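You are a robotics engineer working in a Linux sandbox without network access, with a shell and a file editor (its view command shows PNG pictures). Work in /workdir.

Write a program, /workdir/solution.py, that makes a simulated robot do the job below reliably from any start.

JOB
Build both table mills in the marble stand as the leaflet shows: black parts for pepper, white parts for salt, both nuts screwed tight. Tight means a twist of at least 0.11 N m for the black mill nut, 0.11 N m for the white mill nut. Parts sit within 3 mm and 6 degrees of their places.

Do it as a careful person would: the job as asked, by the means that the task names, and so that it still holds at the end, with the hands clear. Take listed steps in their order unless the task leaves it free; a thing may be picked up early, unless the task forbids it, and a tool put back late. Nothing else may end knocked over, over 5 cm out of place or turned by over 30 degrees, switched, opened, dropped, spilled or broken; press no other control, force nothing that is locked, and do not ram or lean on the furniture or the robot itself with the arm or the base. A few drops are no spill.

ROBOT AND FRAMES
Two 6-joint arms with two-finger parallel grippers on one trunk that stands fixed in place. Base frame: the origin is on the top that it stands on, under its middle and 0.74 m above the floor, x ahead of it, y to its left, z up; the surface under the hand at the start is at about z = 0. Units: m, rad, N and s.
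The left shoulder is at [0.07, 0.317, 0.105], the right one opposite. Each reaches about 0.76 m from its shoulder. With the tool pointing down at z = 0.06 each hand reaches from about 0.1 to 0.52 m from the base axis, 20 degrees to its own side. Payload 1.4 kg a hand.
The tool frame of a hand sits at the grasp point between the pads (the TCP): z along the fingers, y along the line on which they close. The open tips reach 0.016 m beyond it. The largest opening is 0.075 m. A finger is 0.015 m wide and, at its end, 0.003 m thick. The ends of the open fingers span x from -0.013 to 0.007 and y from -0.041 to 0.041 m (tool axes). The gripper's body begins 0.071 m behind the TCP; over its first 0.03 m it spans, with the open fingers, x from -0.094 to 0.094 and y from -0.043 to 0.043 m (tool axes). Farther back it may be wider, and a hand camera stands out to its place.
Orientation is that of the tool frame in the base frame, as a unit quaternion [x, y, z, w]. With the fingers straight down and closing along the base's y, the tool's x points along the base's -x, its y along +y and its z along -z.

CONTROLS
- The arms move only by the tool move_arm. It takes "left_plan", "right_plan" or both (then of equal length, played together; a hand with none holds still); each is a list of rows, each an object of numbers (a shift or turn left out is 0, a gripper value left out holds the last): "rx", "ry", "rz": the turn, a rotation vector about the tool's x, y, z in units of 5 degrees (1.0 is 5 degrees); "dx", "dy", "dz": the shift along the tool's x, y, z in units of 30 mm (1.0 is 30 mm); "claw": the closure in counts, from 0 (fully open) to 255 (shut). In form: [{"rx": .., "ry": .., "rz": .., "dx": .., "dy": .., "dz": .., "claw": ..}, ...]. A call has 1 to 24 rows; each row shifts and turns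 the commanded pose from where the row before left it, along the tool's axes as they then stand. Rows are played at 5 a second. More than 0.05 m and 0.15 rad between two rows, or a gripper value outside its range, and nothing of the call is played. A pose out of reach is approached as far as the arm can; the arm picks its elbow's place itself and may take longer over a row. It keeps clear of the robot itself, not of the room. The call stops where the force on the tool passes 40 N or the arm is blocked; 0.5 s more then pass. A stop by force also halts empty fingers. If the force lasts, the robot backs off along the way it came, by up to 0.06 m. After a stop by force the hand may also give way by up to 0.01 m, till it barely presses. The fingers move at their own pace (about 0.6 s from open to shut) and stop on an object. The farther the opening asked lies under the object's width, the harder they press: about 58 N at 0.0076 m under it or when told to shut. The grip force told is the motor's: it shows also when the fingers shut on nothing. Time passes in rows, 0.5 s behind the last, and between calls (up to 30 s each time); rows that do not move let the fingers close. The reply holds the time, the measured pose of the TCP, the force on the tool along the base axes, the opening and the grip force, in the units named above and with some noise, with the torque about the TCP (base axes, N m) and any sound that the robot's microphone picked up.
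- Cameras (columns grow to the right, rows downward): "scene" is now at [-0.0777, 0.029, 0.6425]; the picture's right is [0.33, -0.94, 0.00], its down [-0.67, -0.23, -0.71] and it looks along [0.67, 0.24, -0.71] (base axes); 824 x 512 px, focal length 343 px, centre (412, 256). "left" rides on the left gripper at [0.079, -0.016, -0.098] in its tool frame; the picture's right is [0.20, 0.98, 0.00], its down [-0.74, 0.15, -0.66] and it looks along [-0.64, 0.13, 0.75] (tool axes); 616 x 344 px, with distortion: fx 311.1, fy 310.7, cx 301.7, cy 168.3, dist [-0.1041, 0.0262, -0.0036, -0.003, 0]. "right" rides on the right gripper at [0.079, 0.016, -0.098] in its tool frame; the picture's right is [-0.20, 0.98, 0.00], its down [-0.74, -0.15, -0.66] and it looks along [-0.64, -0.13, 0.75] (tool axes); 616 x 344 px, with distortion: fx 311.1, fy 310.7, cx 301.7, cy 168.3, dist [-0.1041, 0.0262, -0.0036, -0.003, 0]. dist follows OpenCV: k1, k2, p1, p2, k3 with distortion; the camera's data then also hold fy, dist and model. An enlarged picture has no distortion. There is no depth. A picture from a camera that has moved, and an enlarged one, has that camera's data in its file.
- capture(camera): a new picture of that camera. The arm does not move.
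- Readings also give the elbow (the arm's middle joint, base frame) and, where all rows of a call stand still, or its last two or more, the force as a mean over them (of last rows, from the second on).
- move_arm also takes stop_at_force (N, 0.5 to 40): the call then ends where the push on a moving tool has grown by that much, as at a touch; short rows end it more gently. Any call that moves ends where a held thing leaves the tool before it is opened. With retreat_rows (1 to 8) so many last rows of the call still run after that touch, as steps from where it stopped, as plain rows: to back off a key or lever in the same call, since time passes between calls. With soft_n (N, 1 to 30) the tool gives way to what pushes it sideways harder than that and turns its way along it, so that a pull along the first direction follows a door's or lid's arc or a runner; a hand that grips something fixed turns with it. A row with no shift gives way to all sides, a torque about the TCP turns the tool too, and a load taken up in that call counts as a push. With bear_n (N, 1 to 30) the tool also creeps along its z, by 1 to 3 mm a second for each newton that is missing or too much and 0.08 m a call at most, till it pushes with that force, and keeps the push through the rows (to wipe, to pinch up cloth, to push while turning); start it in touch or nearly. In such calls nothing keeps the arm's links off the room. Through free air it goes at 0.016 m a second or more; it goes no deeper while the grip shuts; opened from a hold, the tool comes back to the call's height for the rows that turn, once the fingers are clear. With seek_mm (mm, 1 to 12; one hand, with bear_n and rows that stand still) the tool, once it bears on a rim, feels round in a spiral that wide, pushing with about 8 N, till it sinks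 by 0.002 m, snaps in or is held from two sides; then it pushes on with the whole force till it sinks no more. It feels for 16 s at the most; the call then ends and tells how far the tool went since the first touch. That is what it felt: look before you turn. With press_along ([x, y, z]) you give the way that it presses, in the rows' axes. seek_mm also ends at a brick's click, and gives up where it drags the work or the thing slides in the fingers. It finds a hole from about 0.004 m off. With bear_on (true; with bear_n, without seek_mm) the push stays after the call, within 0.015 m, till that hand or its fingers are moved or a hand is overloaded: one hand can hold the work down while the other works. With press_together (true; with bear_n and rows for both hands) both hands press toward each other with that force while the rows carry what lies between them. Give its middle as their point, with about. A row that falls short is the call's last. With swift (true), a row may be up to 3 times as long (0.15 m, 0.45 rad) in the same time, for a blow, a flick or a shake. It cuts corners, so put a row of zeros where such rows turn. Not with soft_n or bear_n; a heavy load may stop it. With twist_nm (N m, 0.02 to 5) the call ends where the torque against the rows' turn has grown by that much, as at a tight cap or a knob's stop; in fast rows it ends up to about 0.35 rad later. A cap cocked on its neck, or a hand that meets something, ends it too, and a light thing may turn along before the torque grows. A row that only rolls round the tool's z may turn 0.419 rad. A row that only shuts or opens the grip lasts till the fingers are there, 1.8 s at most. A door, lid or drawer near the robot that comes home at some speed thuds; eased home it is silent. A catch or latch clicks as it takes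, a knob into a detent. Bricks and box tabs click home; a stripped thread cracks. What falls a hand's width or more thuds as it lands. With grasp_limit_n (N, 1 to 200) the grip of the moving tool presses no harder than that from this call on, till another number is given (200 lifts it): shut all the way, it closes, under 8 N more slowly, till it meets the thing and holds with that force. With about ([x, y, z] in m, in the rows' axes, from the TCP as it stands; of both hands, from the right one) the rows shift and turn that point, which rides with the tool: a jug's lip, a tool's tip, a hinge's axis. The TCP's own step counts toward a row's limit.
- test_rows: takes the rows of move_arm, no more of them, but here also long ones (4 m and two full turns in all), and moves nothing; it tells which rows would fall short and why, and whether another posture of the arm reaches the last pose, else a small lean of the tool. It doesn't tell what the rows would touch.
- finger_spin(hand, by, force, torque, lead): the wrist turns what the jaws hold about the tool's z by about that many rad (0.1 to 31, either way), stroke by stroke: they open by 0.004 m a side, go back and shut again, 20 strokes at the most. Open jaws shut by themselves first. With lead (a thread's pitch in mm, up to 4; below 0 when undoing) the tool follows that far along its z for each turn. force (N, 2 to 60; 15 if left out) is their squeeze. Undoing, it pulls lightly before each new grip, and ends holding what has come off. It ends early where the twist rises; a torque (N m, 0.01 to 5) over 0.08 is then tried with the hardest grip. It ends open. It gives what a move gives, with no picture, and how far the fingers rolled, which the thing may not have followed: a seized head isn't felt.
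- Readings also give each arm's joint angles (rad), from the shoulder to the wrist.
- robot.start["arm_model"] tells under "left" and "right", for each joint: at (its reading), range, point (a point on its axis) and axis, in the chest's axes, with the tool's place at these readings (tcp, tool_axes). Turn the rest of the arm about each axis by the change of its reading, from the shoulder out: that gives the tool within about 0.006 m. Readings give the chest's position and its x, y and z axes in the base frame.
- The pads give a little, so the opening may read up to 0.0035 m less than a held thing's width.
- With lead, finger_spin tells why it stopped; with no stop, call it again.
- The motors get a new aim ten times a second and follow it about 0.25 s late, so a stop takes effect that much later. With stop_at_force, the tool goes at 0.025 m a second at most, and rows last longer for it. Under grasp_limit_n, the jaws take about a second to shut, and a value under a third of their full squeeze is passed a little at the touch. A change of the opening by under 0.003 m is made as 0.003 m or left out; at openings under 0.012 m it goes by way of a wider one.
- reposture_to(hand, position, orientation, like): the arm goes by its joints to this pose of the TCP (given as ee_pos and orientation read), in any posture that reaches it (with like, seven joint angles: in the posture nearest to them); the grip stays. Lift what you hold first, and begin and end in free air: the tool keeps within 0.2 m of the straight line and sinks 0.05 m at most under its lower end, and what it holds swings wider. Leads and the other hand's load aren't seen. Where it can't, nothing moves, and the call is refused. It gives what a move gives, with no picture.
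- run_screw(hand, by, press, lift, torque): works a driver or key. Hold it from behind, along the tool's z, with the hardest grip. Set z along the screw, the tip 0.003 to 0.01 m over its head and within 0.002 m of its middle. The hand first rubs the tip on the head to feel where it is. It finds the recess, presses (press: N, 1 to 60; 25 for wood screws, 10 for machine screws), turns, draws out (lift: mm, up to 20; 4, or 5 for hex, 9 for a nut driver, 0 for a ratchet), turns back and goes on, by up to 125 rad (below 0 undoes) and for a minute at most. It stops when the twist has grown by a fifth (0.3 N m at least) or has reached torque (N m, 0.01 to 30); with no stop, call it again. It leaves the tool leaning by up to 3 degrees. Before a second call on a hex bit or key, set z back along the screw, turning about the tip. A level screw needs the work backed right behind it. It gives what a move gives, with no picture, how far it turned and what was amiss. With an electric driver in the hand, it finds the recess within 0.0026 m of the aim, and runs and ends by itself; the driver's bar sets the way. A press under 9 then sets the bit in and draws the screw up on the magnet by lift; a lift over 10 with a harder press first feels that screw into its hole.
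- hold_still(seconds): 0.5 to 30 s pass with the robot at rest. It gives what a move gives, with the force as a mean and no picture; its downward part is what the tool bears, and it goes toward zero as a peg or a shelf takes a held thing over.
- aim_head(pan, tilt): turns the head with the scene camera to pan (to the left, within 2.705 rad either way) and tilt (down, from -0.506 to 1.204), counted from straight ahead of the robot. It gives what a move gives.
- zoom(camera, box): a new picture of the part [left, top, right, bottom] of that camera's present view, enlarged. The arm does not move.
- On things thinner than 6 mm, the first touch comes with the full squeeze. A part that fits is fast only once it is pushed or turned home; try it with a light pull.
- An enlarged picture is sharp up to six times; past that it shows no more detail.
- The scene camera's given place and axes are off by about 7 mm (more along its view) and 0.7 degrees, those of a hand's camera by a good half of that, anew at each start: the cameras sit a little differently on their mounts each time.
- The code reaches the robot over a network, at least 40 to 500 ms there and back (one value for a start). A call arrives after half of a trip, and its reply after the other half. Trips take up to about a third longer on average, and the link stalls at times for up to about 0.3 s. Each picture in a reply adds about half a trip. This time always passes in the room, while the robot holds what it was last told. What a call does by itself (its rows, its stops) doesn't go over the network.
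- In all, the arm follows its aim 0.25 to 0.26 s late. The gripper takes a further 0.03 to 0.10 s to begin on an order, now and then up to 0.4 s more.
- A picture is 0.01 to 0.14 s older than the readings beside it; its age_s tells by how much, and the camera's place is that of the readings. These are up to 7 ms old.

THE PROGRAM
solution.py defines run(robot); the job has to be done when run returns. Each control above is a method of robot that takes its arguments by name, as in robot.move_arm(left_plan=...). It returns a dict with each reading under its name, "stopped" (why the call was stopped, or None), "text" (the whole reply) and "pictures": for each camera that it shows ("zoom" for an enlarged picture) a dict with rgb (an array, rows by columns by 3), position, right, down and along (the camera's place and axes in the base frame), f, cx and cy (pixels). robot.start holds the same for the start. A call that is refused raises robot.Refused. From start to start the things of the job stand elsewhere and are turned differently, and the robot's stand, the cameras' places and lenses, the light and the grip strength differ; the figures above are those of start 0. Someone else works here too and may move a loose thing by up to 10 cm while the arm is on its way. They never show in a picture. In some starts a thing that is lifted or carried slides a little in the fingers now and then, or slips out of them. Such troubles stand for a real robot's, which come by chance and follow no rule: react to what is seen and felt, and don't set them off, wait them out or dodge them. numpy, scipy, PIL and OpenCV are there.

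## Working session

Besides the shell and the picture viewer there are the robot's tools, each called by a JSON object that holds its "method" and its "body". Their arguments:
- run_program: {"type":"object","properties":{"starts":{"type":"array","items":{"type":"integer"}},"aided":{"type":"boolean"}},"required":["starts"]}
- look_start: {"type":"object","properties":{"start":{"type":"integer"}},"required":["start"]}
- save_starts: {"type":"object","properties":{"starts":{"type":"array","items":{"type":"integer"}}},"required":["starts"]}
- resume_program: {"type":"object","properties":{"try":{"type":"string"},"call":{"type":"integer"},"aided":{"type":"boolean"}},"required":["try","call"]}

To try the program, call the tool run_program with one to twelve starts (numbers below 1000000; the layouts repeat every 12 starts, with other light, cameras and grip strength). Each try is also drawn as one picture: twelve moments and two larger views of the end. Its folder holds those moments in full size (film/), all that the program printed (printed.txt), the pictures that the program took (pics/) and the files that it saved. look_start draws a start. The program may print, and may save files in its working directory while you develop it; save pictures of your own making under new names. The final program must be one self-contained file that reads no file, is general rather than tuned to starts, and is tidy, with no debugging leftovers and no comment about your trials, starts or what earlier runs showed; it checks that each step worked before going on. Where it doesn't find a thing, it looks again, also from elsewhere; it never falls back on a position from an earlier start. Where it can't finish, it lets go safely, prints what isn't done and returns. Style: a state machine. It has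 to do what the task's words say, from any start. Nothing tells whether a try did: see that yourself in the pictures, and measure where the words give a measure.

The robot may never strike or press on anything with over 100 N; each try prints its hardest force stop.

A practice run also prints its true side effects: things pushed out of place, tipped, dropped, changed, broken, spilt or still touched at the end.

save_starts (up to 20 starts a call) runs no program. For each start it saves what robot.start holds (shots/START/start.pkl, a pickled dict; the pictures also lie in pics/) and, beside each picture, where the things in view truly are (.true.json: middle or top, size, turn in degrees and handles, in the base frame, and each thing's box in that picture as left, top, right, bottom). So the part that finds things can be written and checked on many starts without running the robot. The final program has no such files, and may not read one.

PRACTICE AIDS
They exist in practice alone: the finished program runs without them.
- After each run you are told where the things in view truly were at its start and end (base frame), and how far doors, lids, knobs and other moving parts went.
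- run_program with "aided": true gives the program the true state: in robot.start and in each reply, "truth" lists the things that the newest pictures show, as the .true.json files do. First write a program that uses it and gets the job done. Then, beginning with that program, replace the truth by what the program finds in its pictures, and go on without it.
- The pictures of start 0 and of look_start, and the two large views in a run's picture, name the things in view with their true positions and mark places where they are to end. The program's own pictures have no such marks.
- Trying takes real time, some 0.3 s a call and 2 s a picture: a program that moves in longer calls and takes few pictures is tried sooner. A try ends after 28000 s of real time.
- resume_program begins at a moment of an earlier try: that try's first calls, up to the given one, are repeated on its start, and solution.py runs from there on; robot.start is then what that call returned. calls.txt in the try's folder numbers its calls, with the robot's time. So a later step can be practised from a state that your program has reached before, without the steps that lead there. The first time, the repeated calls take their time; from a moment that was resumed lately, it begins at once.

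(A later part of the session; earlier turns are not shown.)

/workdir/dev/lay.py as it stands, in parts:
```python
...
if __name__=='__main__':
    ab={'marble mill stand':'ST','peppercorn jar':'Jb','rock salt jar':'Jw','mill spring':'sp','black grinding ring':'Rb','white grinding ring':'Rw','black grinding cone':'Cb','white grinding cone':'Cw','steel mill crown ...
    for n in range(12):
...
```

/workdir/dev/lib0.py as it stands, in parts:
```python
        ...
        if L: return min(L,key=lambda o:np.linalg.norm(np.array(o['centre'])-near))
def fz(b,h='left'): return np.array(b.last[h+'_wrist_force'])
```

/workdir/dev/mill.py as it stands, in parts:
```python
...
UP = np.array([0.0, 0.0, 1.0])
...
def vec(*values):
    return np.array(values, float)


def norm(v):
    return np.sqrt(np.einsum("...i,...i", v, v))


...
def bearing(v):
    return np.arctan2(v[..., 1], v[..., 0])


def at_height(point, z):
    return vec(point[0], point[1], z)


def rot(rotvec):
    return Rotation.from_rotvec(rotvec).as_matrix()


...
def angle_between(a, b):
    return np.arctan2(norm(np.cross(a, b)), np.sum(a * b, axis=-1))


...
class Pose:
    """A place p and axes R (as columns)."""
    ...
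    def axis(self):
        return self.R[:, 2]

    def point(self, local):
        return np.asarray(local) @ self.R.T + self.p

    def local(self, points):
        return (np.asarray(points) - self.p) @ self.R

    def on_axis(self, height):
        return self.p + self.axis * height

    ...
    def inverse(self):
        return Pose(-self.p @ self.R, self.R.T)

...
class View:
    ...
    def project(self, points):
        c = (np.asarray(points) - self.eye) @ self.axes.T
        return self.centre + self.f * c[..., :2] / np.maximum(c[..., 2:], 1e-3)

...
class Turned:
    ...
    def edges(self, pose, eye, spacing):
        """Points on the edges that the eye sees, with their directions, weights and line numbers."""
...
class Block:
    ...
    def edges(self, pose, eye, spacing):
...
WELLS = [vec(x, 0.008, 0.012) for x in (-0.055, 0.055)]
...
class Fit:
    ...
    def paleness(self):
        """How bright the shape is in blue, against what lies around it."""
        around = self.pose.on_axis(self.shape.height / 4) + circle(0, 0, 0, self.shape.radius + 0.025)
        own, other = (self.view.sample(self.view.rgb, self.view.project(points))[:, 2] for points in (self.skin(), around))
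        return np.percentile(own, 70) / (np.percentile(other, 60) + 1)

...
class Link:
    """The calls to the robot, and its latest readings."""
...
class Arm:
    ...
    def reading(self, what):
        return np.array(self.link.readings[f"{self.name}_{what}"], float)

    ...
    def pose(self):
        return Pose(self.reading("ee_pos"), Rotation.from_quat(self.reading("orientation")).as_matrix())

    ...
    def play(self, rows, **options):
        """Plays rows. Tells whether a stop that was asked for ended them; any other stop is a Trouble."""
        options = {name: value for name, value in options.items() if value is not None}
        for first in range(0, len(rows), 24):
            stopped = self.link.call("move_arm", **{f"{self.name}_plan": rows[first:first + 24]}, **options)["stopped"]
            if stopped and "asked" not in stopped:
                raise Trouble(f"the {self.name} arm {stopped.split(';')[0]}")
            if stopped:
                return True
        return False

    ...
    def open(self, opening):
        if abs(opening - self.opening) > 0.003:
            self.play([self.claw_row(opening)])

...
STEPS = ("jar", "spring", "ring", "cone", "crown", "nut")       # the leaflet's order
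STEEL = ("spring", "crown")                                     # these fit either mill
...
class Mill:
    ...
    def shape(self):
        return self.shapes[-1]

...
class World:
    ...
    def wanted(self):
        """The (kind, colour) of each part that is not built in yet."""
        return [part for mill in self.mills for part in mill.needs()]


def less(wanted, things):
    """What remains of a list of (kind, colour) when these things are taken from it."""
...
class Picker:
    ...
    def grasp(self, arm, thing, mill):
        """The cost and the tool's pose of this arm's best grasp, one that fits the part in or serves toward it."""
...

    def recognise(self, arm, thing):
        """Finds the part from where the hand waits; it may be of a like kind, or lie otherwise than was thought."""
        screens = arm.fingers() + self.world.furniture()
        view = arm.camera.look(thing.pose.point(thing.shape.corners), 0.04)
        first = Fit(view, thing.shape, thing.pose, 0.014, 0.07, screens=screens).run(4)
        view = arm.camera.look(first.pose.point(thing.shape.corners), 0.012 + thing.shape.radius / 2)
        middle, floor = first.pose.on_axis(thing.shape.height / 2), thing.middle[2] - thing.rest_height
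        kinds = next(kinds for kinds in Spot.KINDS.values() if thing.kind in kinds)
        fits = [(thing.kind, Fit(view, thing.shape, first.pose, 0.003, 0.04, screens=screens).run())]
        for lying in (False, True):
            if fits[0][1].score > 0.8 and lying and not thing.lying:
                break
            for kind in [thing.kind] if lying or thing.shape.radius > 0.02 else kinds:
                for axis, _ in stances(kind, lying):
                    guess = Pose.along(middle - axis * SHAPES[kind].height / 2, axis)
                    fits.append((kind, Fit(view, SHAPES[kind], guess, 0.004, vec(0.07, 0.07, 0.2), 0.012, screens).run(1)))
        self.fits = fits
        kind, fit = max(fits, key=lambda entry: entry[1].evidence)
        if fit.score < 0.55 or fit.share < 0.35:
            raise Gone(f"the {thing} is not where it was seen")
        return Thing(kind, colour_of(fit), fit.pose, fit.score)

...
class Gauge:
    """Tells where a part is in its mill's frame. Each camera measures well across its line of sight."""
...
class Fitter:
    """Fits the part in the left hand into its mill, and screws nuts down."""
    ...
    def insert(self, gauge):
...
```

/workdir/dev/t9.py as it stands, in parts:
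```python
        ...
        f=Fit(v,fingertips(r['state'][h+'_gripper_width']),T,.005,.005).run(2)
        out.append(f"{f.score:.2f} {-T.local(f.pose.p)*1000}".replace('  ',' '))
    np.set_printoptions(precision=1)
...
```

```bash
cd /workdir; cat dev/p9_fit.py dev/p9_job.py; cat dev/emu.py dev/t8.py dev/vt.py dev/show.py
```

```text
# ---------------------------------------------------------------------------------- fitting parts in

class Gauge:
    """Tells where a part is in its mill's frame. Each camera measures well across its line of sight."""

    def __init__(self, crew, mill, kind):
        self.crew, self.arm, self.mill, self.kind, self.part = crew, crew.left, mill, kind, SHAPES[kind]
        self.key = 0.044 if kind == "crown" else 0.0        # the height on the part that has to meet its mate
        self.cameras, self.seen = [self.arm.camera], {}
        self.frame = Pose(mill.well)                        # the mill, in the left arm's readings
        self.neighbours = [(other.shape, Pose(other.well - mill.well)) for other in crew.world.mills if other.parts and other is not mill]
        if kind == "jar":
            place = crew.world.stand.shifted(-mill.well)
            self.base = Block(place.point(STAND.corners) / MM, [(place.point(line) / MM, weight) for line, weight in STAND.lines])
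            self.span, self.marks = (-0.02, 0.02), np.array(circle(0, 0, 0.01, 0.045))
        else:
            self.base = mill.shapes[STEPS.index(kind) - 1]
            self.span, self.marks = (0.02, 0.16), np.array(circle(0, 0, 0.07, 0.028) + circle(0, 0, 0.15, 0.02))

    def expected(self):
        return self.frame.inverse() * self.arm.pose * self.arm.grip

    def screens(self, camera, place):
        """What may hide mill or part from this camera, which sees the mill at `place`."""
        hand = self.arm.fingers() + [self.arm.body(0.7)] * (camera is self.crew.head)
        if camera is not self.arm.camera:
            hand = [(shape, place * self.frame.inverse() * pose) for shape, pose in hand]
        return hand + [(shape, place * pose) for shape, pose in self.neighbours]

    def find_mill(self, camera, expected):
        """A picture of mill and part, and the fit of the mill in it."""
        own, fit = camera is self.arm.camera, None
        place = self.frame if own else self.seen.get(camera.name, Pose(self.mill.well))
        for spread, tilt in [(0.014, 0.06)] * (camera.name not in self.seen) + [(0.003, 0.015)]:
            part = self.arm.pose * self.arm.grip if own and self.arm.load else place * expected()
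            view = camera.look(np.vstack([place.point(self.marks), part.point(self.part.corners)]), 2 * spread)
            screens = self.screens(camera, place) + [(self.part, part)]
            fit = Fit(view, self.base, place, spread, tilt, screens=screens, span=self.span).run()
            place = fit.pose
        if fit.score < 0.42:
            self.seen.pop(camera.name, None)
            return None
        self.seen[camera.name] = place
        if own:
            self.frame = place
        return fit

    def find_part(self, camera, view, place, guess, unsure):
        screens = self.screens(camera, place) + [(self.base, place)]
        fit = Fit(view, self.part, guess, 0.008 if unsure else 0.002, 0.12 if unsure else 0.03, screens=screens).run()
        if fit.score < 0.6 and not unsure:
            wider = self.find_part(camera, view, place, guess, True)
            fit = wider if wider and wider.score > fit.score + 0.1 else fit
        return fit if fit.score > 0.42 else None

    def read(self, resting=None):
        """The part's pose: of the held part, or of one that should be `resting` at this height."""
        arm, sights = self.arm, []
        expected = self.expected if resting is None else lambda: Pose(UP * resting)
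        for camera in self.cameras:
            own = camera is arm.camera
            if own and self.kind == "jar" and resting is None:
                arm.review_grip()
                continue
            base = self.find_mill(camera, expected)
            guess = base and (arm.pose * arm.grip if own and resting is None else base.pose * expected())
            part = base and self.find_part(camera, base.view, base.pose, guess, self.kind == "jar" and not sights)
            if part:
                sights.append((base.pose.inverse() * part.pose, base.pose.local(base.view.eye), min(base.score, part.score)))
                if own and resting is None:
                    arm.grip = arm.pose.inverse() * part.pose
            self.log(camera, base, part)
        if not sights:
            raise Gone(f"the {self.kind} is not seen at the {self.mill}")
        pose = self.fuse(sights, expected(), 0.004 if resting is None else 0.0005 if self.kind == "nut" else 0.0015)
        if resting is None:
            held = arm.pose * arm.grip
            self.frame = Pose.along(held.p, self.frame.R @ (expected().axis + UP - pose.axis))
            self.frame = self.frame.shifted(held.on_axis(self.key) - self.frame.point(pose.on_axis(self.key)))
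        return pose

    def log(self, *a):
        pass

    def fuse(self, sights, prior, play):
        """Joins the cameras' poses, each weighed by what it can tell, with a prior that has `play` sideways."""
        weights = [np.diag(1 / vec(play, play, 0.006) ** 2)], [np.eye(3) / 0.06 ** 2]
        values = [prior.on_axis(self.key)], [prior.axis]
        for pose, eye, score in sights:
            distance, way = norm(pose.p - eye), unit(pose.on_axis(self.key) - eye)
            along, sideways = np.outer(way, way), np.outer(*[unit(np.cross(way, UP))] * 2)
            weights[0].append(score ** 2 * ((np.eye(3) - along) / (0.00015 + 0.0005 * distance) ** 2 + along / (0.015 * distance) ** 2))
            weights[1].append(score ** 2 * (sideways / 0.01 ** 2 + (np.eye(3) - sideways) / 0.04 ** 2))
            values[0].append(pose.on_axis(self.key))
            values[1].append(pose.axis)
        point, axis = (np.linalg.solve(sum(W), sum(w @ v for w, v in zip(W, V))) for W, V in zip(weights, values))
        return Pose.along(point - unit(axis) * self.key, unit(axis))

    def tool_for(self, height, nudge=(0.0, 0.0)):
        """The tool's pose that brings the held part squarely to this height."""
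        held = self.arm.pose * self.arm.grip
        turn, key = turn_onto(held.axis, self.frame.axis), held.on_axis(self.key)
        turn *= np.clip(1 - 0.012 / (norm(turn) + 1e-9), 0, 1)
        return self.arm.pose.turned(turn, key).shifted(self.frame.point(vec(*nudge, height + self.key)) - key)


class Fitter:
    """Fits the part in the left hand into its mill, and screws nuts down."""

    HOVER = 0.025
    SWING = 1.6         # of one stroke at a nut
    NUDGES = MM * np.array([(0, 0), (0, 0), (1.2, 0), (-1.2, 0), (0, 1.2), (0, -1.2), (0, 0)])

    def __init__(self, crew):
        self.crew, self.world, self.arm = crew, crew.world, crew.left

    def berth(self, mill, kind, grip):
        """A posture that holds a part, gripped like this, over its mill; None if there is none."""
        if grip.axis[2] > -0.7:
            return None
        spins = TURNS + self.crew.chance.uniform(0, 0.17)
        hover = GATES[kind][0] + self.HOVER
        stations = [(hover, 0.0), (GATES[kind][0], 0.0), (RELEASES[kind] + 0.003, 0.0)]
        stations += [(SEATS[kind], -self.SWING * share) for share in (0.33, 0.67, 1.0)] * (kind == "nut")
        upright = Pose.along(np.zeros(3), grip.axis).R.T
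        R = np.array([[rot(UP * (spin + swing)) @ upright for _, swing in stations] for spin in spins])
        p = mill.well + np.array([UP * height for height, _ in stations]) - R @ grip.p
        planner = self.crew.planner(self.arm, 2 * SHAPES[kind].radius + 0.02, without=(mill, STAND))
        q, slack, room = planner.judge(p, R)
        cost = planner.discomfort(slack, room) + 0.5 * np.abs(q[:, 0, 5] + q[:, -1, 5])
        return q[np.argmin(cost), 0] if room[np.argmin(cost)] > 0 else None

    def watch_from_side(self, gauge):
        """Brings the right hand's camera to where it sees the fit across the left camera's line of sight."""
        crew, well, kind = self.crew, gauge.mill.well, gauge.kind
        heights = (0.015, 0.03, 0.09) if kind == "jar" else (0.1, 0.125, 0.148, 0.155 + SHAPES[kind].height / 2)
        points = np.array([well + UP * height + level(way) * 0.02 for height, way in zip(heights, (0, 3, 0, 3))])
        screens = self.world.solids(without=(gauge.mill, STAND)) + [self.arm.body(0.5)]
        across = self.arm.pose.R @ self.arm.camera.sight
        leans = (0.4, 0.55, 0.7) if kind == "jar" else (0.6, 0.75, 0.9)
        posture = crew.planner(crew.right, WIDEST).vantage(points, screens, leans, unit(across * vec(1, 1, 0)))[1]
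        if posture is not None:
            crew.right.open(WIDEST)
            crew.travel(crew.right, posture)
            gauge.cameras.append(crew.right.camera)
        if posture is None or kind == "jar":
            gauge.cameras.append(crew.head)

    def align(self, gauge, gate, nudge, tolerance):
        """Brings the part in line just over a gate, sinking a little with each correction."""
        for clear in (0.011, 0.008, 0.006, 0.005, 0.004, 0.004, 0.004):
            self.arm.slide(gauge.tool_for(gate + clear, nudge), step=0.006, stop_at_force=15)
            self.arm.check_load()
            place = gauge.read()
            miss = norm(place.on_axis(gauge.key)[:2] - nudge)
            if miss < tolerance and angle_between(place.axis, UP) < 0.035 and place.p[2] < gate + 0.009:
                return
        if miss > 3 * tolerance:
            raise Trouble(f"the {gauge.kind} does not come in line with the {gauge.mill}")

    def lower(self, gauge, height, nudge):
        """Lowers the part until it touches or is at this height; tells how high it is then."""
        self.arm.slide(gauge.tool_for(height, nudge), step=0.003, stop_at_force=12)
        self.arm.check_load()
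        return gauge.read().p[2]

    def insert(self, gauge):
        kind = gauge.kind
        for gate, after in zip(GATES[kind], GATES[kind][1:] + [None]):
            target = after + 0.014 if after else RELEASES[kind] - 0.001
            for nudge in self.NUDGES:
                self.align(gauge, gate, nudge, 0.003 if after else 0.0009 if kind in ("jar", "spring") else 0.0006)
                height = self.lower(gauge, target, nudge)
                if height < gate - 0.003 or kind == "nut":
                    break
                self.arm.slide(self.arm.pose.shifted(UP * 0.008), step=0.004)
            else:
                raise Trouble(f"the {kind} keeps catching on the {gauge.mill}")
        for nudge in self.NUDGES[1:]:
            if height < RELEASES[kind] + 0.003:
                return
            height = self.lower(gauge, target, nudge)
        raise Trouble(f"the {kind} does not go down into the {gauge.mill}")

    def fit_in(self, mill, posture):
        arm, kind = self.arm, self.arm.load.kind
        self.crew.travel(arm, posture)
        gauge = Gauge(self.crew, mill, kind)
        self.watch_from_side(gauge)
        gauge.read()
        self.insert(gauge)
        if kind == "nut":
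            self.start_thread(gauge)
        arm.let_go()
        arm.slide(arm.pose.shifted(-arm.pose.axis * (0.0 if kind == "nut" else 0.05)), step=0.008)
        self.check_seat(gauge)
        mill.add(kind)

    def check_seat(self, gauge):
        kind = gauge.kind
        seat = GATES[kind][0] if kind == "nut" else SEATS[kind]
        if kind == "jar":
            gauge.cameras.remove(self.arm.camera)
        place = gauge.read(resting=seat)
        if abs(place.p[2] - seat) > 0.003 or norm(place.p[:2]) > 0.003 or angle_between(place.axis, UP) > 0.1:
            raise Trouble(f"the {kind} does not sit right in the {gauge.mill}")

    def swing(self, frame, angle, step, pause=0, **options):
        """Turns the hand about the mill's axis; tells whether the twist stopped it."""
        start = self.arm.pose
        turns = np.linspace(0, angle, int(abs(angle) / step) + 2)
        poses = [start] * pause + [start.turned(frame.axis * turn, frame.p) for turn in turns]
        return self.arm.play(self.arm.rows(poses), press_along=[float(v) for v in -frame.axis @ start.R] if options else None, **options)

    def start_thread(self, gauge):
        """Turns the nut onto its thread, and tries it with a light pull."""
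        self.swing(gauge.frame, -self.SWING, 0.1, pause=3, bear_n=5, twist_nm=0.25)
        self.arm.check_load()
        self.arm.slide(self.arm.pose.shifted(UP * 0.005), step=0.002, stop_at_force=10)
        height = gauge.read().p[2]
        if height > GATES["nut"][0] + 0.0015:
            raise Trouble(f"the nut did not take the thread of the {gauge.mill}")
        self.arm.slide(self.arm.pose.shifted(-UP * 0.005), step=0.002, stop_at_force=8)

    def screw(self, mill):
        """Screws the nut down stroke by stroke. Near its seat the hand presses, so that the jar holds against the twist."""
        arm, nut = self.arm, Thing("nut", mill.colour, Pose(mill.well))
        grip = tips_at(UP * HOLDS["nut"], pointing(0.0, 0.35)).inverse()
        for lean in (0.35, 0.45, 0.55, 0.65):
            grip = tips_at(UP * HOLDS["nut"], pointing(0.0, lean)).inverse()
            if (posture := self.berth(mill, "nut", grip)) is not None:
                break
        else:
            raise Trouble(f"the left hand cannot turn the nut of the {mill}")
        arm.open(nut.opening)
        self.crew.travel(arm, posture)
        gauge = Gauge(self.crew, mill, "nut")
        height, stops, R = GATES["nut"][0] - 0.002, 0, None
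        for _ in range(50):
            for _ in range(4):
                height = gauge.read(resting=height).p[2]
                R = rot(turn_onto(UP, gauge.frame.axis)) @ arm.chain.links(posture)[1] if R is None else R
                goal = tips_at(gauge.frame.on_axis(height + HOLDS["nut"]), R)
                if norm(goal.p - arm.pose.p) < 0.0015:
                    break
                arm.slide(goal, step=0.005, stop_at_force=12)
            if stops == 2:
                break
            firm = height < SEATS["nut"] + 0.0008
            arm.take(nut, gauge.frame * Pose(UP * height), GRIP_FORCE + 10 * firm)
            if firm:
                stopped = self.swing(gauge.frame, -0.8, 0.045, pause=5, bear_n=11, twist_nm=0.28)
            else:
                stopped = self.swing(gauge.frame, -self.SWING, 0.12, pause=2, bear_n=3, twist_nm=0.3)
            stops = stops + 1 if stopped and firm else 0
            self.report(height, firm, stopped)
            arm.let_go()
            back = rotvec_of(R @ arm.pose.R.T) @ gauge.frame.axis
            start, count = arm.pose, int(abs(back) / 0.13) + 2
            rest = goal.p - start.turned(gauge.frame.axis * back, gauge.frame.p).p
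            arm.play(arm.rows([start.turned(gauge.frame.axis * back * t, gauge.frame.p).shifted(rest * t) for t in np.linspace(0, 1, count)]))
        else:
            raise Trouble(f"the nut of the {mill} does not get tight")
        arm.slide(arm.pose.shifted(0.04 * UP - 0.02 * arm.pose.axis), step=0.01)
        mill.tight = True

    def report(self, *a):
        pass

# ---------------------------------------------------------------------------------- the job

class Job:
    """The state machine: each state is a method that does its work and returns the next state."""

    MOST_TROUBLES = 10      # on one step

    def __init__(self, robot):
        self.crew = Crew(robot)
        self.world = self.crew.world
        self.scout, self.picker, self.fitter = Scout(self.crew), Picker(self.crew), Fitter(self.crew)
        self.mill = self.arm = self.thing = self.grasp = None       # what is being worked on
        self.troubles = 0

    def run(self):
        state = self.wake
        while state:
            try:
                state = state()
            except Trouble as trouble:
                print(f"{state.__name__}: {trouble}")
                self.troubles += 1
                state = self.recover if self.troubles <= self.MOST_TROUBLES else self.give_up

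    def wake(self):
        self.crew.wake()
        return self.survey

    def survey(self):
        for arm in self.crew.arms:
            if not arm.load:
                self.crew.park(arm)
        self.scout.survey()
        return self.deliver if self.arm and self.arm.load else self.choose

    def choose(self):
        """Takes the leaflet's steps in their order, each for both mills."""
        for arm in self.crew.arms:
            self.crew.park(arm)
        if not self.scout.unchanged():
            return self.survey
        loose_nuts = [mill for mill in self.world.mills if not mill.needs() and not mill.tight]
        if loose_nuts:
            self.mill = loose_nuts[0]
            return self.screw
        if not self.world.wanted():
            return self.inspect
        most = max(len(mill.needs()) for mill in self.world.mills)
        for self.mill in (mill for mill in self.world.mills if len(mill.needs()) == most):
            things = [thing for thing in self.world.loose if (thing.kind, thing.colour) == self.mill.needs()[0]]
            if things:
                self.arm, self.thing, self.grasp = self.picker.choose(things, self.mill)
                return self.pick
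        return self.search

    def search(self):
        if not len(self.scout.blind):
            self.scout.mistaken.clear()
            raise Trouble("a {1} {0} is nowhere to be seen".format(*self.mill.needs()[0]))
        self.scout.search()
        return self.choose

    def pick(self):
        try:
            return self.deliver if self.picker.pick(self.arm, self.thing, self.grasp) else self.choose
        except Gone:
            self.world.loose.remove(self.thing)
            self.scout.mistaken.append(self.thing)
            raise

    def deliver(self):
        """Fits the part in; or, if this hand cannot do so as it holds it, stands it up for the left hand."""
        arm, thing = self.arm, self.arm.load
        berth = self.fitter.berth(self.mill, thing.kind, arm.grip) if arm is self.crew.left and thing.tries < 2 else None
        if berth is None:
            self.picker.put_down(arm)
            return self.survey
        thing.tries += 1
        self.fitter.fit_in(self.mill, berth)
        print(f"the {thing} is in the {self.mill}")
        self.troubles = 0
        self.crew.park(self.crew.right)
        return self.screw if thing.kind == "nut" else self.choose

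    def screw(self):
        self.fitter.screw(self.mill)
        print(f"the nut of the {self.mill} is tight")
        self.troubles = 0
        return self.choose

    def inspect(self):
        for mill in self.world.mills:
            view = self.crew.head.look(mill.well + mill.shape.corners, 0.02)
            fit = Fit(view, mill.shape, Pose(mill.well), 0.005, 0.05, screens=[(STAND, self.world.stand)]).run()
            if fit.score < 0.4 or angle_between(fit.pose.axis, UP) > 0.1:
                print(f"not done: the {mill} does not seem to stand straight in its well")
        print("both mills are built")

    def recover(self):
        """Frees the hands from where they are, and looks again."""
        for arm in self.crew.arms:
            if arm.load and not (arm.holding() and (arm.load.kind, arm.load.colour) in self.mill.needs()):
                arm.let_go()
            tips = arm.pose.point(TIPS)
            over = [mill for mill in self.world.mills if mill.well is not None and norm((tips - mill.well)[:2]) < 0.03]
            if arm.load and over:
                rise = over[0].well[2] + GATES[arm.load.kind][0] + Fitter.HOVER - (arm.pose * arm.grip).p[2]
                arm.slide(arm.pose.shifted(UP * max(rise, 0.0)), step=0.006)
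            elif not arm.load and (over or tips[2] < 0.1):
                arm.slide(arm.pose.shifted(-arm.pose.axis * 0.05), step=0.008)
        return self.survey

    def give_up(self):
        for arm in self.crew.arms:
            for step in (self.picker.put_down, self.crew.park)[arm.load is None:]:
                try:
                    step(arm)
                except Trouble as trouble:
                    print(trouble)
        for mill in self.world.mills:
            if not mill.tight:
                lacking = ", ".join(kind for kind, _ in mill.needs())
                print(f"not done: the {mill} lacks its {lacking}" if lacking else f"not done: the nut of the {mill} is not tight")


def run(robot):
    Job(robot).run()
from vt import *
import functools
@functools.lru_cache(2)
def mosaic(s):
    R=[rec(f'013_start{s}',n) for n in range(18,54)]
    M=np.vstack([np.hstack([R[j*6+i]['pic']['rgb'] for i in range(6)]) for j in range(6)])
    return M,rec(f'013_start{s}',8)['pic'],[rec(f'013_start{s}',n) for n in range(9,18)]
def truth(s):
    T={}
    for n in range(8,18):
        for o in rec(f'013_start{s}',n)['truth']: T[o['name'],tuple(o['centre'])]=o
    import lay
    for o in lay.layout(s%12): T[o['name'],tuple(o['centre'])]=o
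    return list(T.values())
class Rob:
    class Refused(Exception): pass
    def __init__(o,s):
        o.s=s; o.M,o.P,o.T=mosaic(s); o.n=0
        o.start=dict(pickle.load(open(f'/workdir/shots/{s%12}/start.pkl','rb'))); o.start.update(rec(f'013_start{s}',8)['state']); o.start['pictures']=dict(o.start['pictures'],scene=o.P)
        for h,n in(('left',3),('right',7)):
            r=rec(f'013_start{s}',n); o.start['pictures'][h]=dict(o.start['pictures'][h],**{k:r['pic'][k] for k in('position','right','down','along')})
    def aim_head(o,**k): return {}
    def capture(o,camera): return {'pictures':{camera:o.start['pictures'][camera]}}
    def zoom(o,camera,box):
        o.n+=1
        for t in o.T:
            if np.abs(np.array(t['box'])-box).max()<1: return {'pictures':{'zoom':t['pic']}}
        l,t,r,b=np.round(np.array(box)*6).astype(int); k=824*6/(r-l)
        P=dict(o.P,rgb=cv2.resize(o.M[t:b,l:r],(824,512),interpolation=cv2.INTER_AREA),f=o.P['f']*k,cx=(o.P['cx']-l/6)*k,cy=(o.P['cy']-t/6)*k)
        return {'pictures':{'zoom':P}}
if __name__=='__main__':
    for n in (9,10,18,19,25): r=rec('013_start12',n); print(r['box'],{k:v for k,v in r['pic'].items() if k in('f','cx','cy')})
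    print({k:v for k,v in rec('013_start12',8)['pic'].items() if k in('f','cx','cy')})
    ims=[]
    for s in (12,15,18,19,20,21):
        h=HeadCamera(Link(Rob(s)),'scene')
        for nm in('spring','ring','cone','nut'):
            L=[o for o in truth(s) if nm in o['name'].split()[-1]][:3 if nm=='nut' else 2]
            for o in (L+L)[:3 if nm=='nut' else 2]:
                v=h.look(o['centre'],.01); u=np.clip(v.project(o['centre']).astype(int),70,v.size.astype(int)-70)
                ims.append(cv2.resize((255*(v.rgb[u[1]-70:u[1]+70,u[0]-70:u[0]+70,::-1]/255)**.75).astype(np.uint8),None,fx=1.5,fy=1.5,interpolation=cv2.INTER_CUBIC))
    mont(ims,9,'/tmp/a.png')
from emu import *
import sys
ims=[]
NAME={'peppercorn jar':('jar','black'),'rock salt jar':('jar','white')}
def kc(o):
    n=o['name'].split()
    if o['name'] in NAME: return NAME[o['name']]
    if n[-1] in STEPS and 'thumb' not in n: return n[-1],'steel' if n[-1] in STEEL else n[0]
for s in map(int,sys.argv[1:]):
    t0=time.time(); r=Rob(s); L=Link(r); h=HeadCamera(L); w=World(); top=TopView(h,3); t1=time.time()
    arms=[Arm(L,'left',1),Arm(L,'right',-1)]
    w.room=find_room(top); find_stand(top,w); t2=time.time()
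    sv=Survey(h,top,w,[a.body(.8) for a in arms],.01)
    w.board=find_board(top,h,sv.hidden); t3=time.time()
    T=sv.run(w.wanted()); w.clutter=sv.clutter()
    print(s,'stand',w.stand.p[:2],np.degrees(bearing(w.stand.R[:,0])).round(),'pepper',w.mills[0].well[:2],'board',w.board and w.board.p,r.n,np.diff([t0,t1,t2,t3,time.time()]),'lack',less(w.wanted(),T))
    tr=[o for o in truth(s) if kc(o)]; txt=[]
    for t in T:
        o=min(tr,key=lambda o:norm(t.middle-o['centre'])); d=norm(t.middle-o['centre'])*1000
        ok=kc(o)==(t.kind,t.colour) and d<15 and abs(np.degrees(np.arccos(t.pose.axis[2]))-o['tilt'])<20
        txt.append(f"{t.kind[:2]}{t.colour[0]}{t.score:.2f}"+(f'/{t.fit.paleness():.1f}' if t.kind not in STEEL else '')+('' if ok else f'<<BAD {t.middle} {t.pose.axis} {d:.0f}>>'))
    print('    ',' '.join(txt),'| doubt',[f'{p.best.kind[:2]}{p.best.score:.2f}' for p in sorted(sv.doubtful,key=lambda p:-p.best.score) if p.best not in T][:4],len(sv.doubtful))
    im=np.clip(top.rgb[:,:,::-1]*1.2,0,255).astype(np.uint8); im[sv.hidden]//=2
    if w.board: im[top.shadow([(BOARD,w.board)]),0]=255
    for c,_ in w.clutter: cv2.polylines(im,[cv2.convexHull(top.project(c.corners*[1,1,0]).astype(np.int32))],True,(255,255,0) if c.height<.1 else (255,0,255),2)
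    for sp in sv.doubtful: cv2.circle(im,tuple(sp.cell.astype(int)),int(sp.size*1.5),(0,255,255),2)
    for t in T: cv2.putText(im,t.kind,tuple(top.project(t.middle).astype(int)),0,.8,(0,255,0),2)
    ims.append(im[100:900,60:1500])
mont(ims[:6],2,'/tmp/a.png',w=1000)
if ims[6:]: mont(ims[6:],2,'/tmp/b.png',w=1000)
from mill import *
import pickle,glob,time
from mont import mont
np.set_printoptions(precision=2,suppress=True,linewidth=160)
def rec(run,n): return pickle.load(open(glob.glob(f'/workdir/runs/{run}*/rec{n:03d}.pkl')[0],'rb'))
def draw(view,fits,gamma=1.5,txt='',up=1,crop=None):
    im=(255*(view.rgb[:,:,::-1]/255.)**(1/gamma)).astype(np.uint8).copy()
    if up!=1: im=cv2.resize(im,None,fx=up,fy=up,interpolation=cv2.INTER_CUBIC)
    for k,f in enumerate(fits):
        for u in (view.project(f.edges(f.pose)[0])+.5)*up-.5:
            x,y=int(round(u[0])),int(round(u[1]))
            if 0<=x<im.shape[1]-1 and 0<=y<im.shape[0]-1: im[y:y+2,x:x+2]=[(0,255,0),(255,0,255),(0,255,255)][k%3]
    if crop:
        c=(view.project(fits[0].pose.on_axis(fits[0].pivot_height))*up).astype(int)
        im=np.pad(im,((crop,crop),(crop,crop),(0,0))); c=np.clip(c,0,[im.shape[1]-2*crop,im.shape[0]-2*crop])
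        im=im[c[1]:c[1]+2*crop,c[0]:c[0]+2*crop].copy()
    cv2.putText(im,txt,(4,14),0,.45,(255,255,0)); return im
def resid(f):
    P,T,w,n=f.edges(f.pose); px,nr=f.in_picture(P,T); off=np.linspace(-5,5,41)
    loc=f.pose.local(P); out=np.sign(np.sum(nr*(f.view.project(f.pose.point(loc*[1.02,1.02,1]))-px),1))
    worth,s=f.view.edge_profiles(px,nr*out[:,None],off,1.1); ok=f.view.holds(px)
    return {int(k):(round(off[np.argmax(np.sqrt(s[ok&(n==k)]).mean(0))]/f.scale*1000,2),round(float(f.lines.get(k,0)),2)) for k in np.unique(n[ok])}
def tool(r,h='left'): return Pose(r['state'][h+'_ee_pos'],Rotation.from_quat(r['state'][h+'_orientation']).as_matrix())
import sys,glob,pickle,cv2,numpy as np
from mont import mont
run,cols,w,gain=sys.argv[1],int(sys.argv[2]),int(sys.argv[3]),float(sys.argv[4]); sel=sys.argv[5:]
ims=[]
for i,f in enumerate(sorted(glob.glob(f'/workdir/runs/{run}*/rec*.pkl'))):
    r=pickle.load(open(f,'rb'))
    if r['tag'] in sel or str(i) in sel:
        im=(255*(r['pic']['rgb'][:,:,::-1]/255.)**(1/gain)).astype(np.uint8).copy()
        cv2.putText(im,f"{i} {r['tag']}",(5,15),0,.5,(0,255,0)); ims.append(im)
mont(ims,cols,'/tmp/a.png',w or None)
```

```bash
cd /workdir; cat > dev/dbg.py <<'EOF'
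"""dev hooks: prints states, fits and truth; saves overlays."""
import time, pickle, numpy as np, cv2, mill, traceback, os
from mill import *
np.set_printoptions(precision=2,suppress=True,linewidth=190)
T={}; LINK=[None]; NC=[0]; PIC=[0]; OPT=dict(overlay=True,pkl=False,verbose=True)
NAME={'peppercorn jar':('jar','black'),'rock salt jar':('jar','white')}
def kc(o):
    n=o['name'].split()
    if o['name'] in NAME: return NAME[o['name']]
    if n[-1] in STEPS and 'thumb' not in n: return n[-1],'steel' if n[-1] in STEEL else n[0]
_call=Link.call
def call(self,control,**a):
    LINK[0]=self; NC[0]+=1
    r=_call(self,control,**a)
    if control in('zoom','capture'):
        T['last']=r.get('truth')
    elif any(w in r.get('text','') for w in('reach','meet','thud','crack','click')):
        print('   !',NC[0],[l for l in r['text'].split('\n') if any(w in l for w in('reach','meet','thud','crack','click'))])
    if control=='move_arm' and r.get('stopped') and OPT['verbose']:
        h='left' if 'left_plan' in a else 'right'
        print('      stop',NC[0],r['stopped'][:70],np.array(r[h+'_wrist_force']),np.array(r[h+'_wrist_torque']))
    return r
Link.call=call
def now(): return f"[{NC[0]} t{LINK[0].readings.get('time',0):.0f} cpu{time.process_time():.0f}]" if LINK[0] else '[]'
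def draw(view,fits,txt):
    if not OPT['overlay']: return
    im=(255*(view.rgb[:,:,::-1]/255.)**(1/1.4)).astype(np.uint8).copy()
    for k,f in enumerate(fits):
        if f is None: continue
        for u in view.project(f.edges(f.pose)[0]):
            x,y=int(round(u[0])),int(round(u[1]))
            if 0<=x<im.shape[1]-1 and 0<=y<im.shape[0]-1: im[y:y+2,x:x+2]=[(0,255,0),(255,0,255),(0,255,255)][k%3]
    cv2.putText(im,f'{NC[0]} {txt}',(4,14),0,.5,(255,255,0)); os.makedirs('ov',exist_ok=True); cv2.imwrite(f'ov/{NC[0]:04d}_{PIC[0]}.jpg',im,[cv2.IMWRITE_JPEG_QUALITY,88]); PIC[0]+=1
    if OPT['pkl']: pickle.dump(dict(rgb=view.rgb.astype(np.uint8),eye=view.eye,axes=view.axes,f=view.f,centre=view.centre,truth=T.get('last'),poses=[f and (f.guess.p,f.guess.R,f.pose.p,f.pose.R) for f in fits],txt=txt),open(f'ov/{NC[0]:04d}_{PIC[0]-1}.pkl','wb'))
def wrap_method(cls,name):
    def deco(f):
        old=getattr(cls,name)
        def new(self,*a,**k): return f(old,self,*a,**k)
        new.__name__=name; setattr(cls,name,new)
    return deco
for st in 'wake survey choose search pick deliver screw inspect recover give_up'.split():
    @wrap_method(Job,st)
    def _(old,self,st=st):
        if st not in('choose',): print(now(),st.upper(),*( [self.arm.name,self.thing,self.thing.middle*1000,'lying' if self.thing.lying else '', 'lean',round(np.arccos(-self.grasp.axis[2]),2)] if st=='pick' else []))
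        r=old(self)
        if st in('survey','search'):
            w=self.world
            print('    stand',w.stand.p[:2]*1000,np.degrees(bearing(w.stand.R[:,0])).round(),'lack',less(w.wanted(),w.loose),'clutter',len(w.clutter),' '.join(f"{t.kind[:2]}{t.colour[0]}{t.score:.2f}{'' if t.upright else 'L' if t.lying else 'U'}" for t in w.loose))
        return r
def true_rel(g):
    L=T.get('last')
    if not L: return None
    jars=[o for o in L if kc(o)==('jar',g.mill.colour)]
    parts=[o for o in L if kc(o) and kc(o)[0]==g.kind]
    if g.kind=='jar':
        st=[o for o in L if o['name']=='marble mill stand']
        if not st or not jars: return None
        S=Pose(at_height(st[0]['centre'],0),rot(UP*np.radians(st[0]['yaw'])))
        W=min((S.point(w*vec(1,s,1)) for w in WELLS for s in(1,-1)),key=lambda w:norm(w-g.mill.well))
        return np.r_[(np.array(jars[0]['centre'])-W-UP*.074)*1000,jars[0]['tilt']]
    if not jars or not parts: return None
    j=np.array(jars[0]['centre']); o=min(parts,key=lambda o:norm(np.array(o['centre'])-j-UP*.08))
    return np.r_[(np.array(o['centre'])-j+UP*(.074-g.part.height/2))*1000,o['tilt'],jars[0]['tilt']]
@wrap_method(Gauge,'find_mill')
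def _(old,self,camera,expected):
    r=old(self,camera,expected)
    if r is None: print('      no mill in',camera.name,NC[0])
    return r
def log(self,camera,base,part):
    if base: draw(base.view,[base,part],f'{camera.name} {self.kind} {base.score:.2f} {part.score if part else 0:.2f}')
    self.txt=getattr(self,'txt','')
    if base and part:
        p=base.pose.inverse()*part.pose
        self.txt+=f' {camera.name[0]}{p.on_axis(self.part.height/2)*1000-UP*self.part.height*500}{base.score:.2f}/{part.score:.2f}'
    elif base: self.txt+=f' {camera.name[0]} nopart'
    t=true_rel(self)
    if t is not None: self.tr=t
Gauge.log=log
@wrap_method(Gauge,'read')
def _(old,self,resting=None):
    self.txt=''; self.tr=None
    p=old(self,resting)
    if OPT['verbose']: print('     ',NC[0],'G',p.on_axis(self.part.height/2)*1000-UP*self.part.height*500,f'{np.degrees(angle_between(p.axis,UP)):.1f}','true',self.tr,self.txt)
    return p
@wrap_method(Picker,'recognise')
def _(old,self,arm,thing):
    try: return old(self,arm,thing)
    finally:
        F=sorted(self.fits,key=lambda e:-e[1].evidence)
        draw(F[0][1].view,[F[0][1]],f'recog {F[0][0]} {F[0][1].score:.2f}')
        print('    recog',NC[0],' '.join(f"{k}{f.pose.axis[2]:+.1f}:{f.score:.2f}/{f.evidence:.2f}" for k,f in F[:4]),'pale',round(F[0][1].paleness(),2),'off',(F[0][1].pose.on_axis(F[0][1].shape.height/2)-thing.middle)*1000)
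@wrap_method(Picker,'look')
def _(old,self,arm,shape,guess,*a,**k):
    f=old(self,arm,shape,guess,*a,**k); draw(f.view,[f],f'look {f.score:.2f}')
    if OPT['verbose']: print('      look',NC[0],f'{f.score:.2f}',arm.pose.local(f.pose.p)*1000)
    return f
@wrap_method(Arm,'review_grip')
def _(old,self):
    g=self.grip; old(self)
    if OPT['verbose']: print('      grip',NC[0],g.p*1000,'->',self.grip.p*1000,self.grip.axis,'w',self.opening)
Fitter.report=lambda self,h,firm,stopped: print('    stroke',NC[0],round(h*1000,2),firm,stopped,self.arm.reading('wrist_force'),self.arm.reading('wrist_torque'))
EOF
cat > solution.py <<'EOF'
import sys; sys.path.insert(0,'/workdir/dev')
import mill, dbg
dbg.OPT.update(pkl=True)
def run(robot):
    mill.run(robot)
    print(dbg.now(),'END')
EOF
sh dev/build.sh; cd dev; python -c "import dbg"; cat build.sh; df -h /workdir | tail -1; du -sh /workdir/runs
```

```text
#!/bin/sh
cd /workdir/dev && cat p[0-9]_*.py > mill.py
/dev/vda        252G  2.9G   79G   4% /
1.5G	/workdir/runs
```

{"method": "run_program", "body": {"starts": [0], "aided": true}}

```text
start 0: the program ran to its end; ended at 937 s after 978 calls; force stops 0; side effects: none; picture: runs/014_start0/film.png
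truly, at the start (base frame, m): marble mill stand middle [0.369, 0.289, 0.013], turned -86.0 degrees; peppercorn jar middle [0.52, -0.117, 0.074], turned 154.0 degrees; mill spring middle [0.138, 0.457, 0.008], turned 65.0 degrees; black grinding ring middle [0.351, 0.465, 0.012], turned -31.0 degrees; black grinding cone middle [0.281, 0.469, 0.01], turned 119.0 degrees; steel mill crown middle [0.451, 0.103, 0.025], turned 59.0 degrees; rock salt jar middle [0.335, 0.073, 0.074], turned -123.0 degrees; white grinding ring middle [0.574, 0.466, 0.012], turned 4.0 degrees; white grinding cone middle [0.421, 0.439, 0.01], turned -165.0 degrees; steel mill crown middle [0.47, 0.013, 0.025], turned 148.0 degrees; black mill nut middle [0.473, 0.509, 0.009], turned -36.0 degrees; white mill nut middle [0.479, 0.214, 0.009], turned -27.0 degrees; red crossbar middle [0.4, -0.3, 0.021], turned 0.0 degrees; bar rest middle [0.4, -0.255, 0.007], turned 0.0 degrees; funnel bridge middle [0.4, -0.215, 0.018], turned 0.0 degrees; black thumb nut middle [0.465, -0.43, 0.009], turned -180.0 degrees
truly, at the end (base frame, m): marble mill stand middle [0.369, 0.289, 0.013], turned -86.0 degrees; peppercorn jar middle [0.374, 0.344, 0.086], turned -84.0 degrees; mill spring middle [0.535, 0.251, 0.006], turned 2.0 degrees; black grinding ring middle [0.351, 0.465, 0.012], turned -31.0 degrees; black grinding cone middle [0.281, 0.469, 0.01], turned 119.0 degrees; steel mill crown middle [0.451, 0.103, 0.025], turned 59.0 degrees; rock salt jar middle [0.38, 0.234, 0.086], turned -88.0 degrees; mill spring middle [0.374, 0.344, 0.116], turned -110.0 degrees; white grinding ring middle [0.574, 0.466, 0.012], turned 4.0 degrees; white grinding cone middle [0.421, 0.439, 0.01],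 turned -165.0 degrees; steel mill crown middle [0.47, 0.013, 0.025], turned 148.0 degrees; black mill nut middle [0.473, 0.509, 0.009], turned -36.0 degrees; white mill nut middle [0.479, 0.214, 0.009], turned -27.0 degrees
nt
[860 t840 cpu194] RECOVER
[860 t840 cpu194] SURVEY
    stand [371.21 290.53] -86.0 lack [] clutter 11 crs0.84 crs0.83 cob0.88 nuw0.95 nub0.84 cow0.88 rib0.91 riw0.94 sps0.67L
[882 t845 cpu200] PICK right steel spring [ 19.96 -59.13   6.5 ] lying lean 0.6
   ! 883 ["right hand out of reach, approached as far as the arm can: row 18 (row 18: the arm would meet the robot's body; short by 0.006 m and 0.017 rad)"]
pick: the right arm did not get to where it was sent
[883 t858 cpu200] RECOVER
[883 t858 cpu200] SURVEY
    stand [371.21 290.53] -86.0 lack [] clutter 11 crs0.84 crs0.83 cob0.88 nuw0.95 nub0.84 cow0.88 rib0.91 riw0.94 sps0.67L
[905 t862 cpu206] PICK right steel spring [ 19.96 -59.13   6.5 ] lying lean 0.6
   ! 906 ["right hand out of reach, approached as far as the arm can: row 19 (row 19: the arm would meet the robot's body; short by 0.025 m and 0.087 rad)"]
pick: the right arm did not get to where it was sent
[906 t876 cpu206] RECOVER
[907 t878 cpu206] SURVEY
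    stand [371.22 290.54] -86.0 lack [] clutter 11 crs0.84 crs0.82 cob0.88 nuw0.95 nub0.84 cow0.88 rib0.91 riw0.94 sps0.67L
[929 t882 cpu212] PICK right steel spring [ 19.96 -59.13   6.5 ] lying lean 0.6
   ! 930 ["right hand out of reach, approached as far as the arm can: row 19 (row 19: the arm would meet the robot's body; short by 0.024 m and 0.087 rad)"]
pick: the right arm did not get to where it was sent
[930 t895 cpu212] RECOVER
[931 t897 cpu212] SURVEY
    stand [371.22 290.54] -86.0 lack [] clutter 11 crs0.84 crs0.83 cob0.88 nuw0.95 nub0.84 cow0.88 rib0.91 riw0.94 sps0.67L
[953 t902 cpu219] PICK right steel spring [ 19.96 -59.13   6.5 ] lying lean 0.6
   ! 954 ["right hand out of reach, approached as far as the arm can: row 18 (row 18: the arm would meet the robot's body; short by 0.006 m and 0.017 rad)"]
pick: the right arm did not get to where it was sent
[954 t915 cpu219] RECOVER
[954 t915 cpu219] SURVEY
    stand [371.21 290.54] -86.0 lack [] clutter 11 crs0.84 crs0.82 cob0.88 nuw0.95 nub0.84 cow0.88 rib0.91 riw0.94 sps0.67L
[976 t919 cpu224] PICK right steel spring [ 19.96 -59.13   6.5 ] lying lean 0.6
   ! 977 ["right hand out of reach, approached as far as the arm can: row 19 (row 19: the arm would meet the robot's body; short by 0.025 m and 0.087 rad)"]
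pick: the right arm did not get to where it was sent
[977 t932 cpu224] GIVE_UP
not done: the pepper mill lacks its ring, cone, crown, nut
not done: the salt mill lacks its spring, ring, cone, crown, nut
[978 t937 cpu224] END
```

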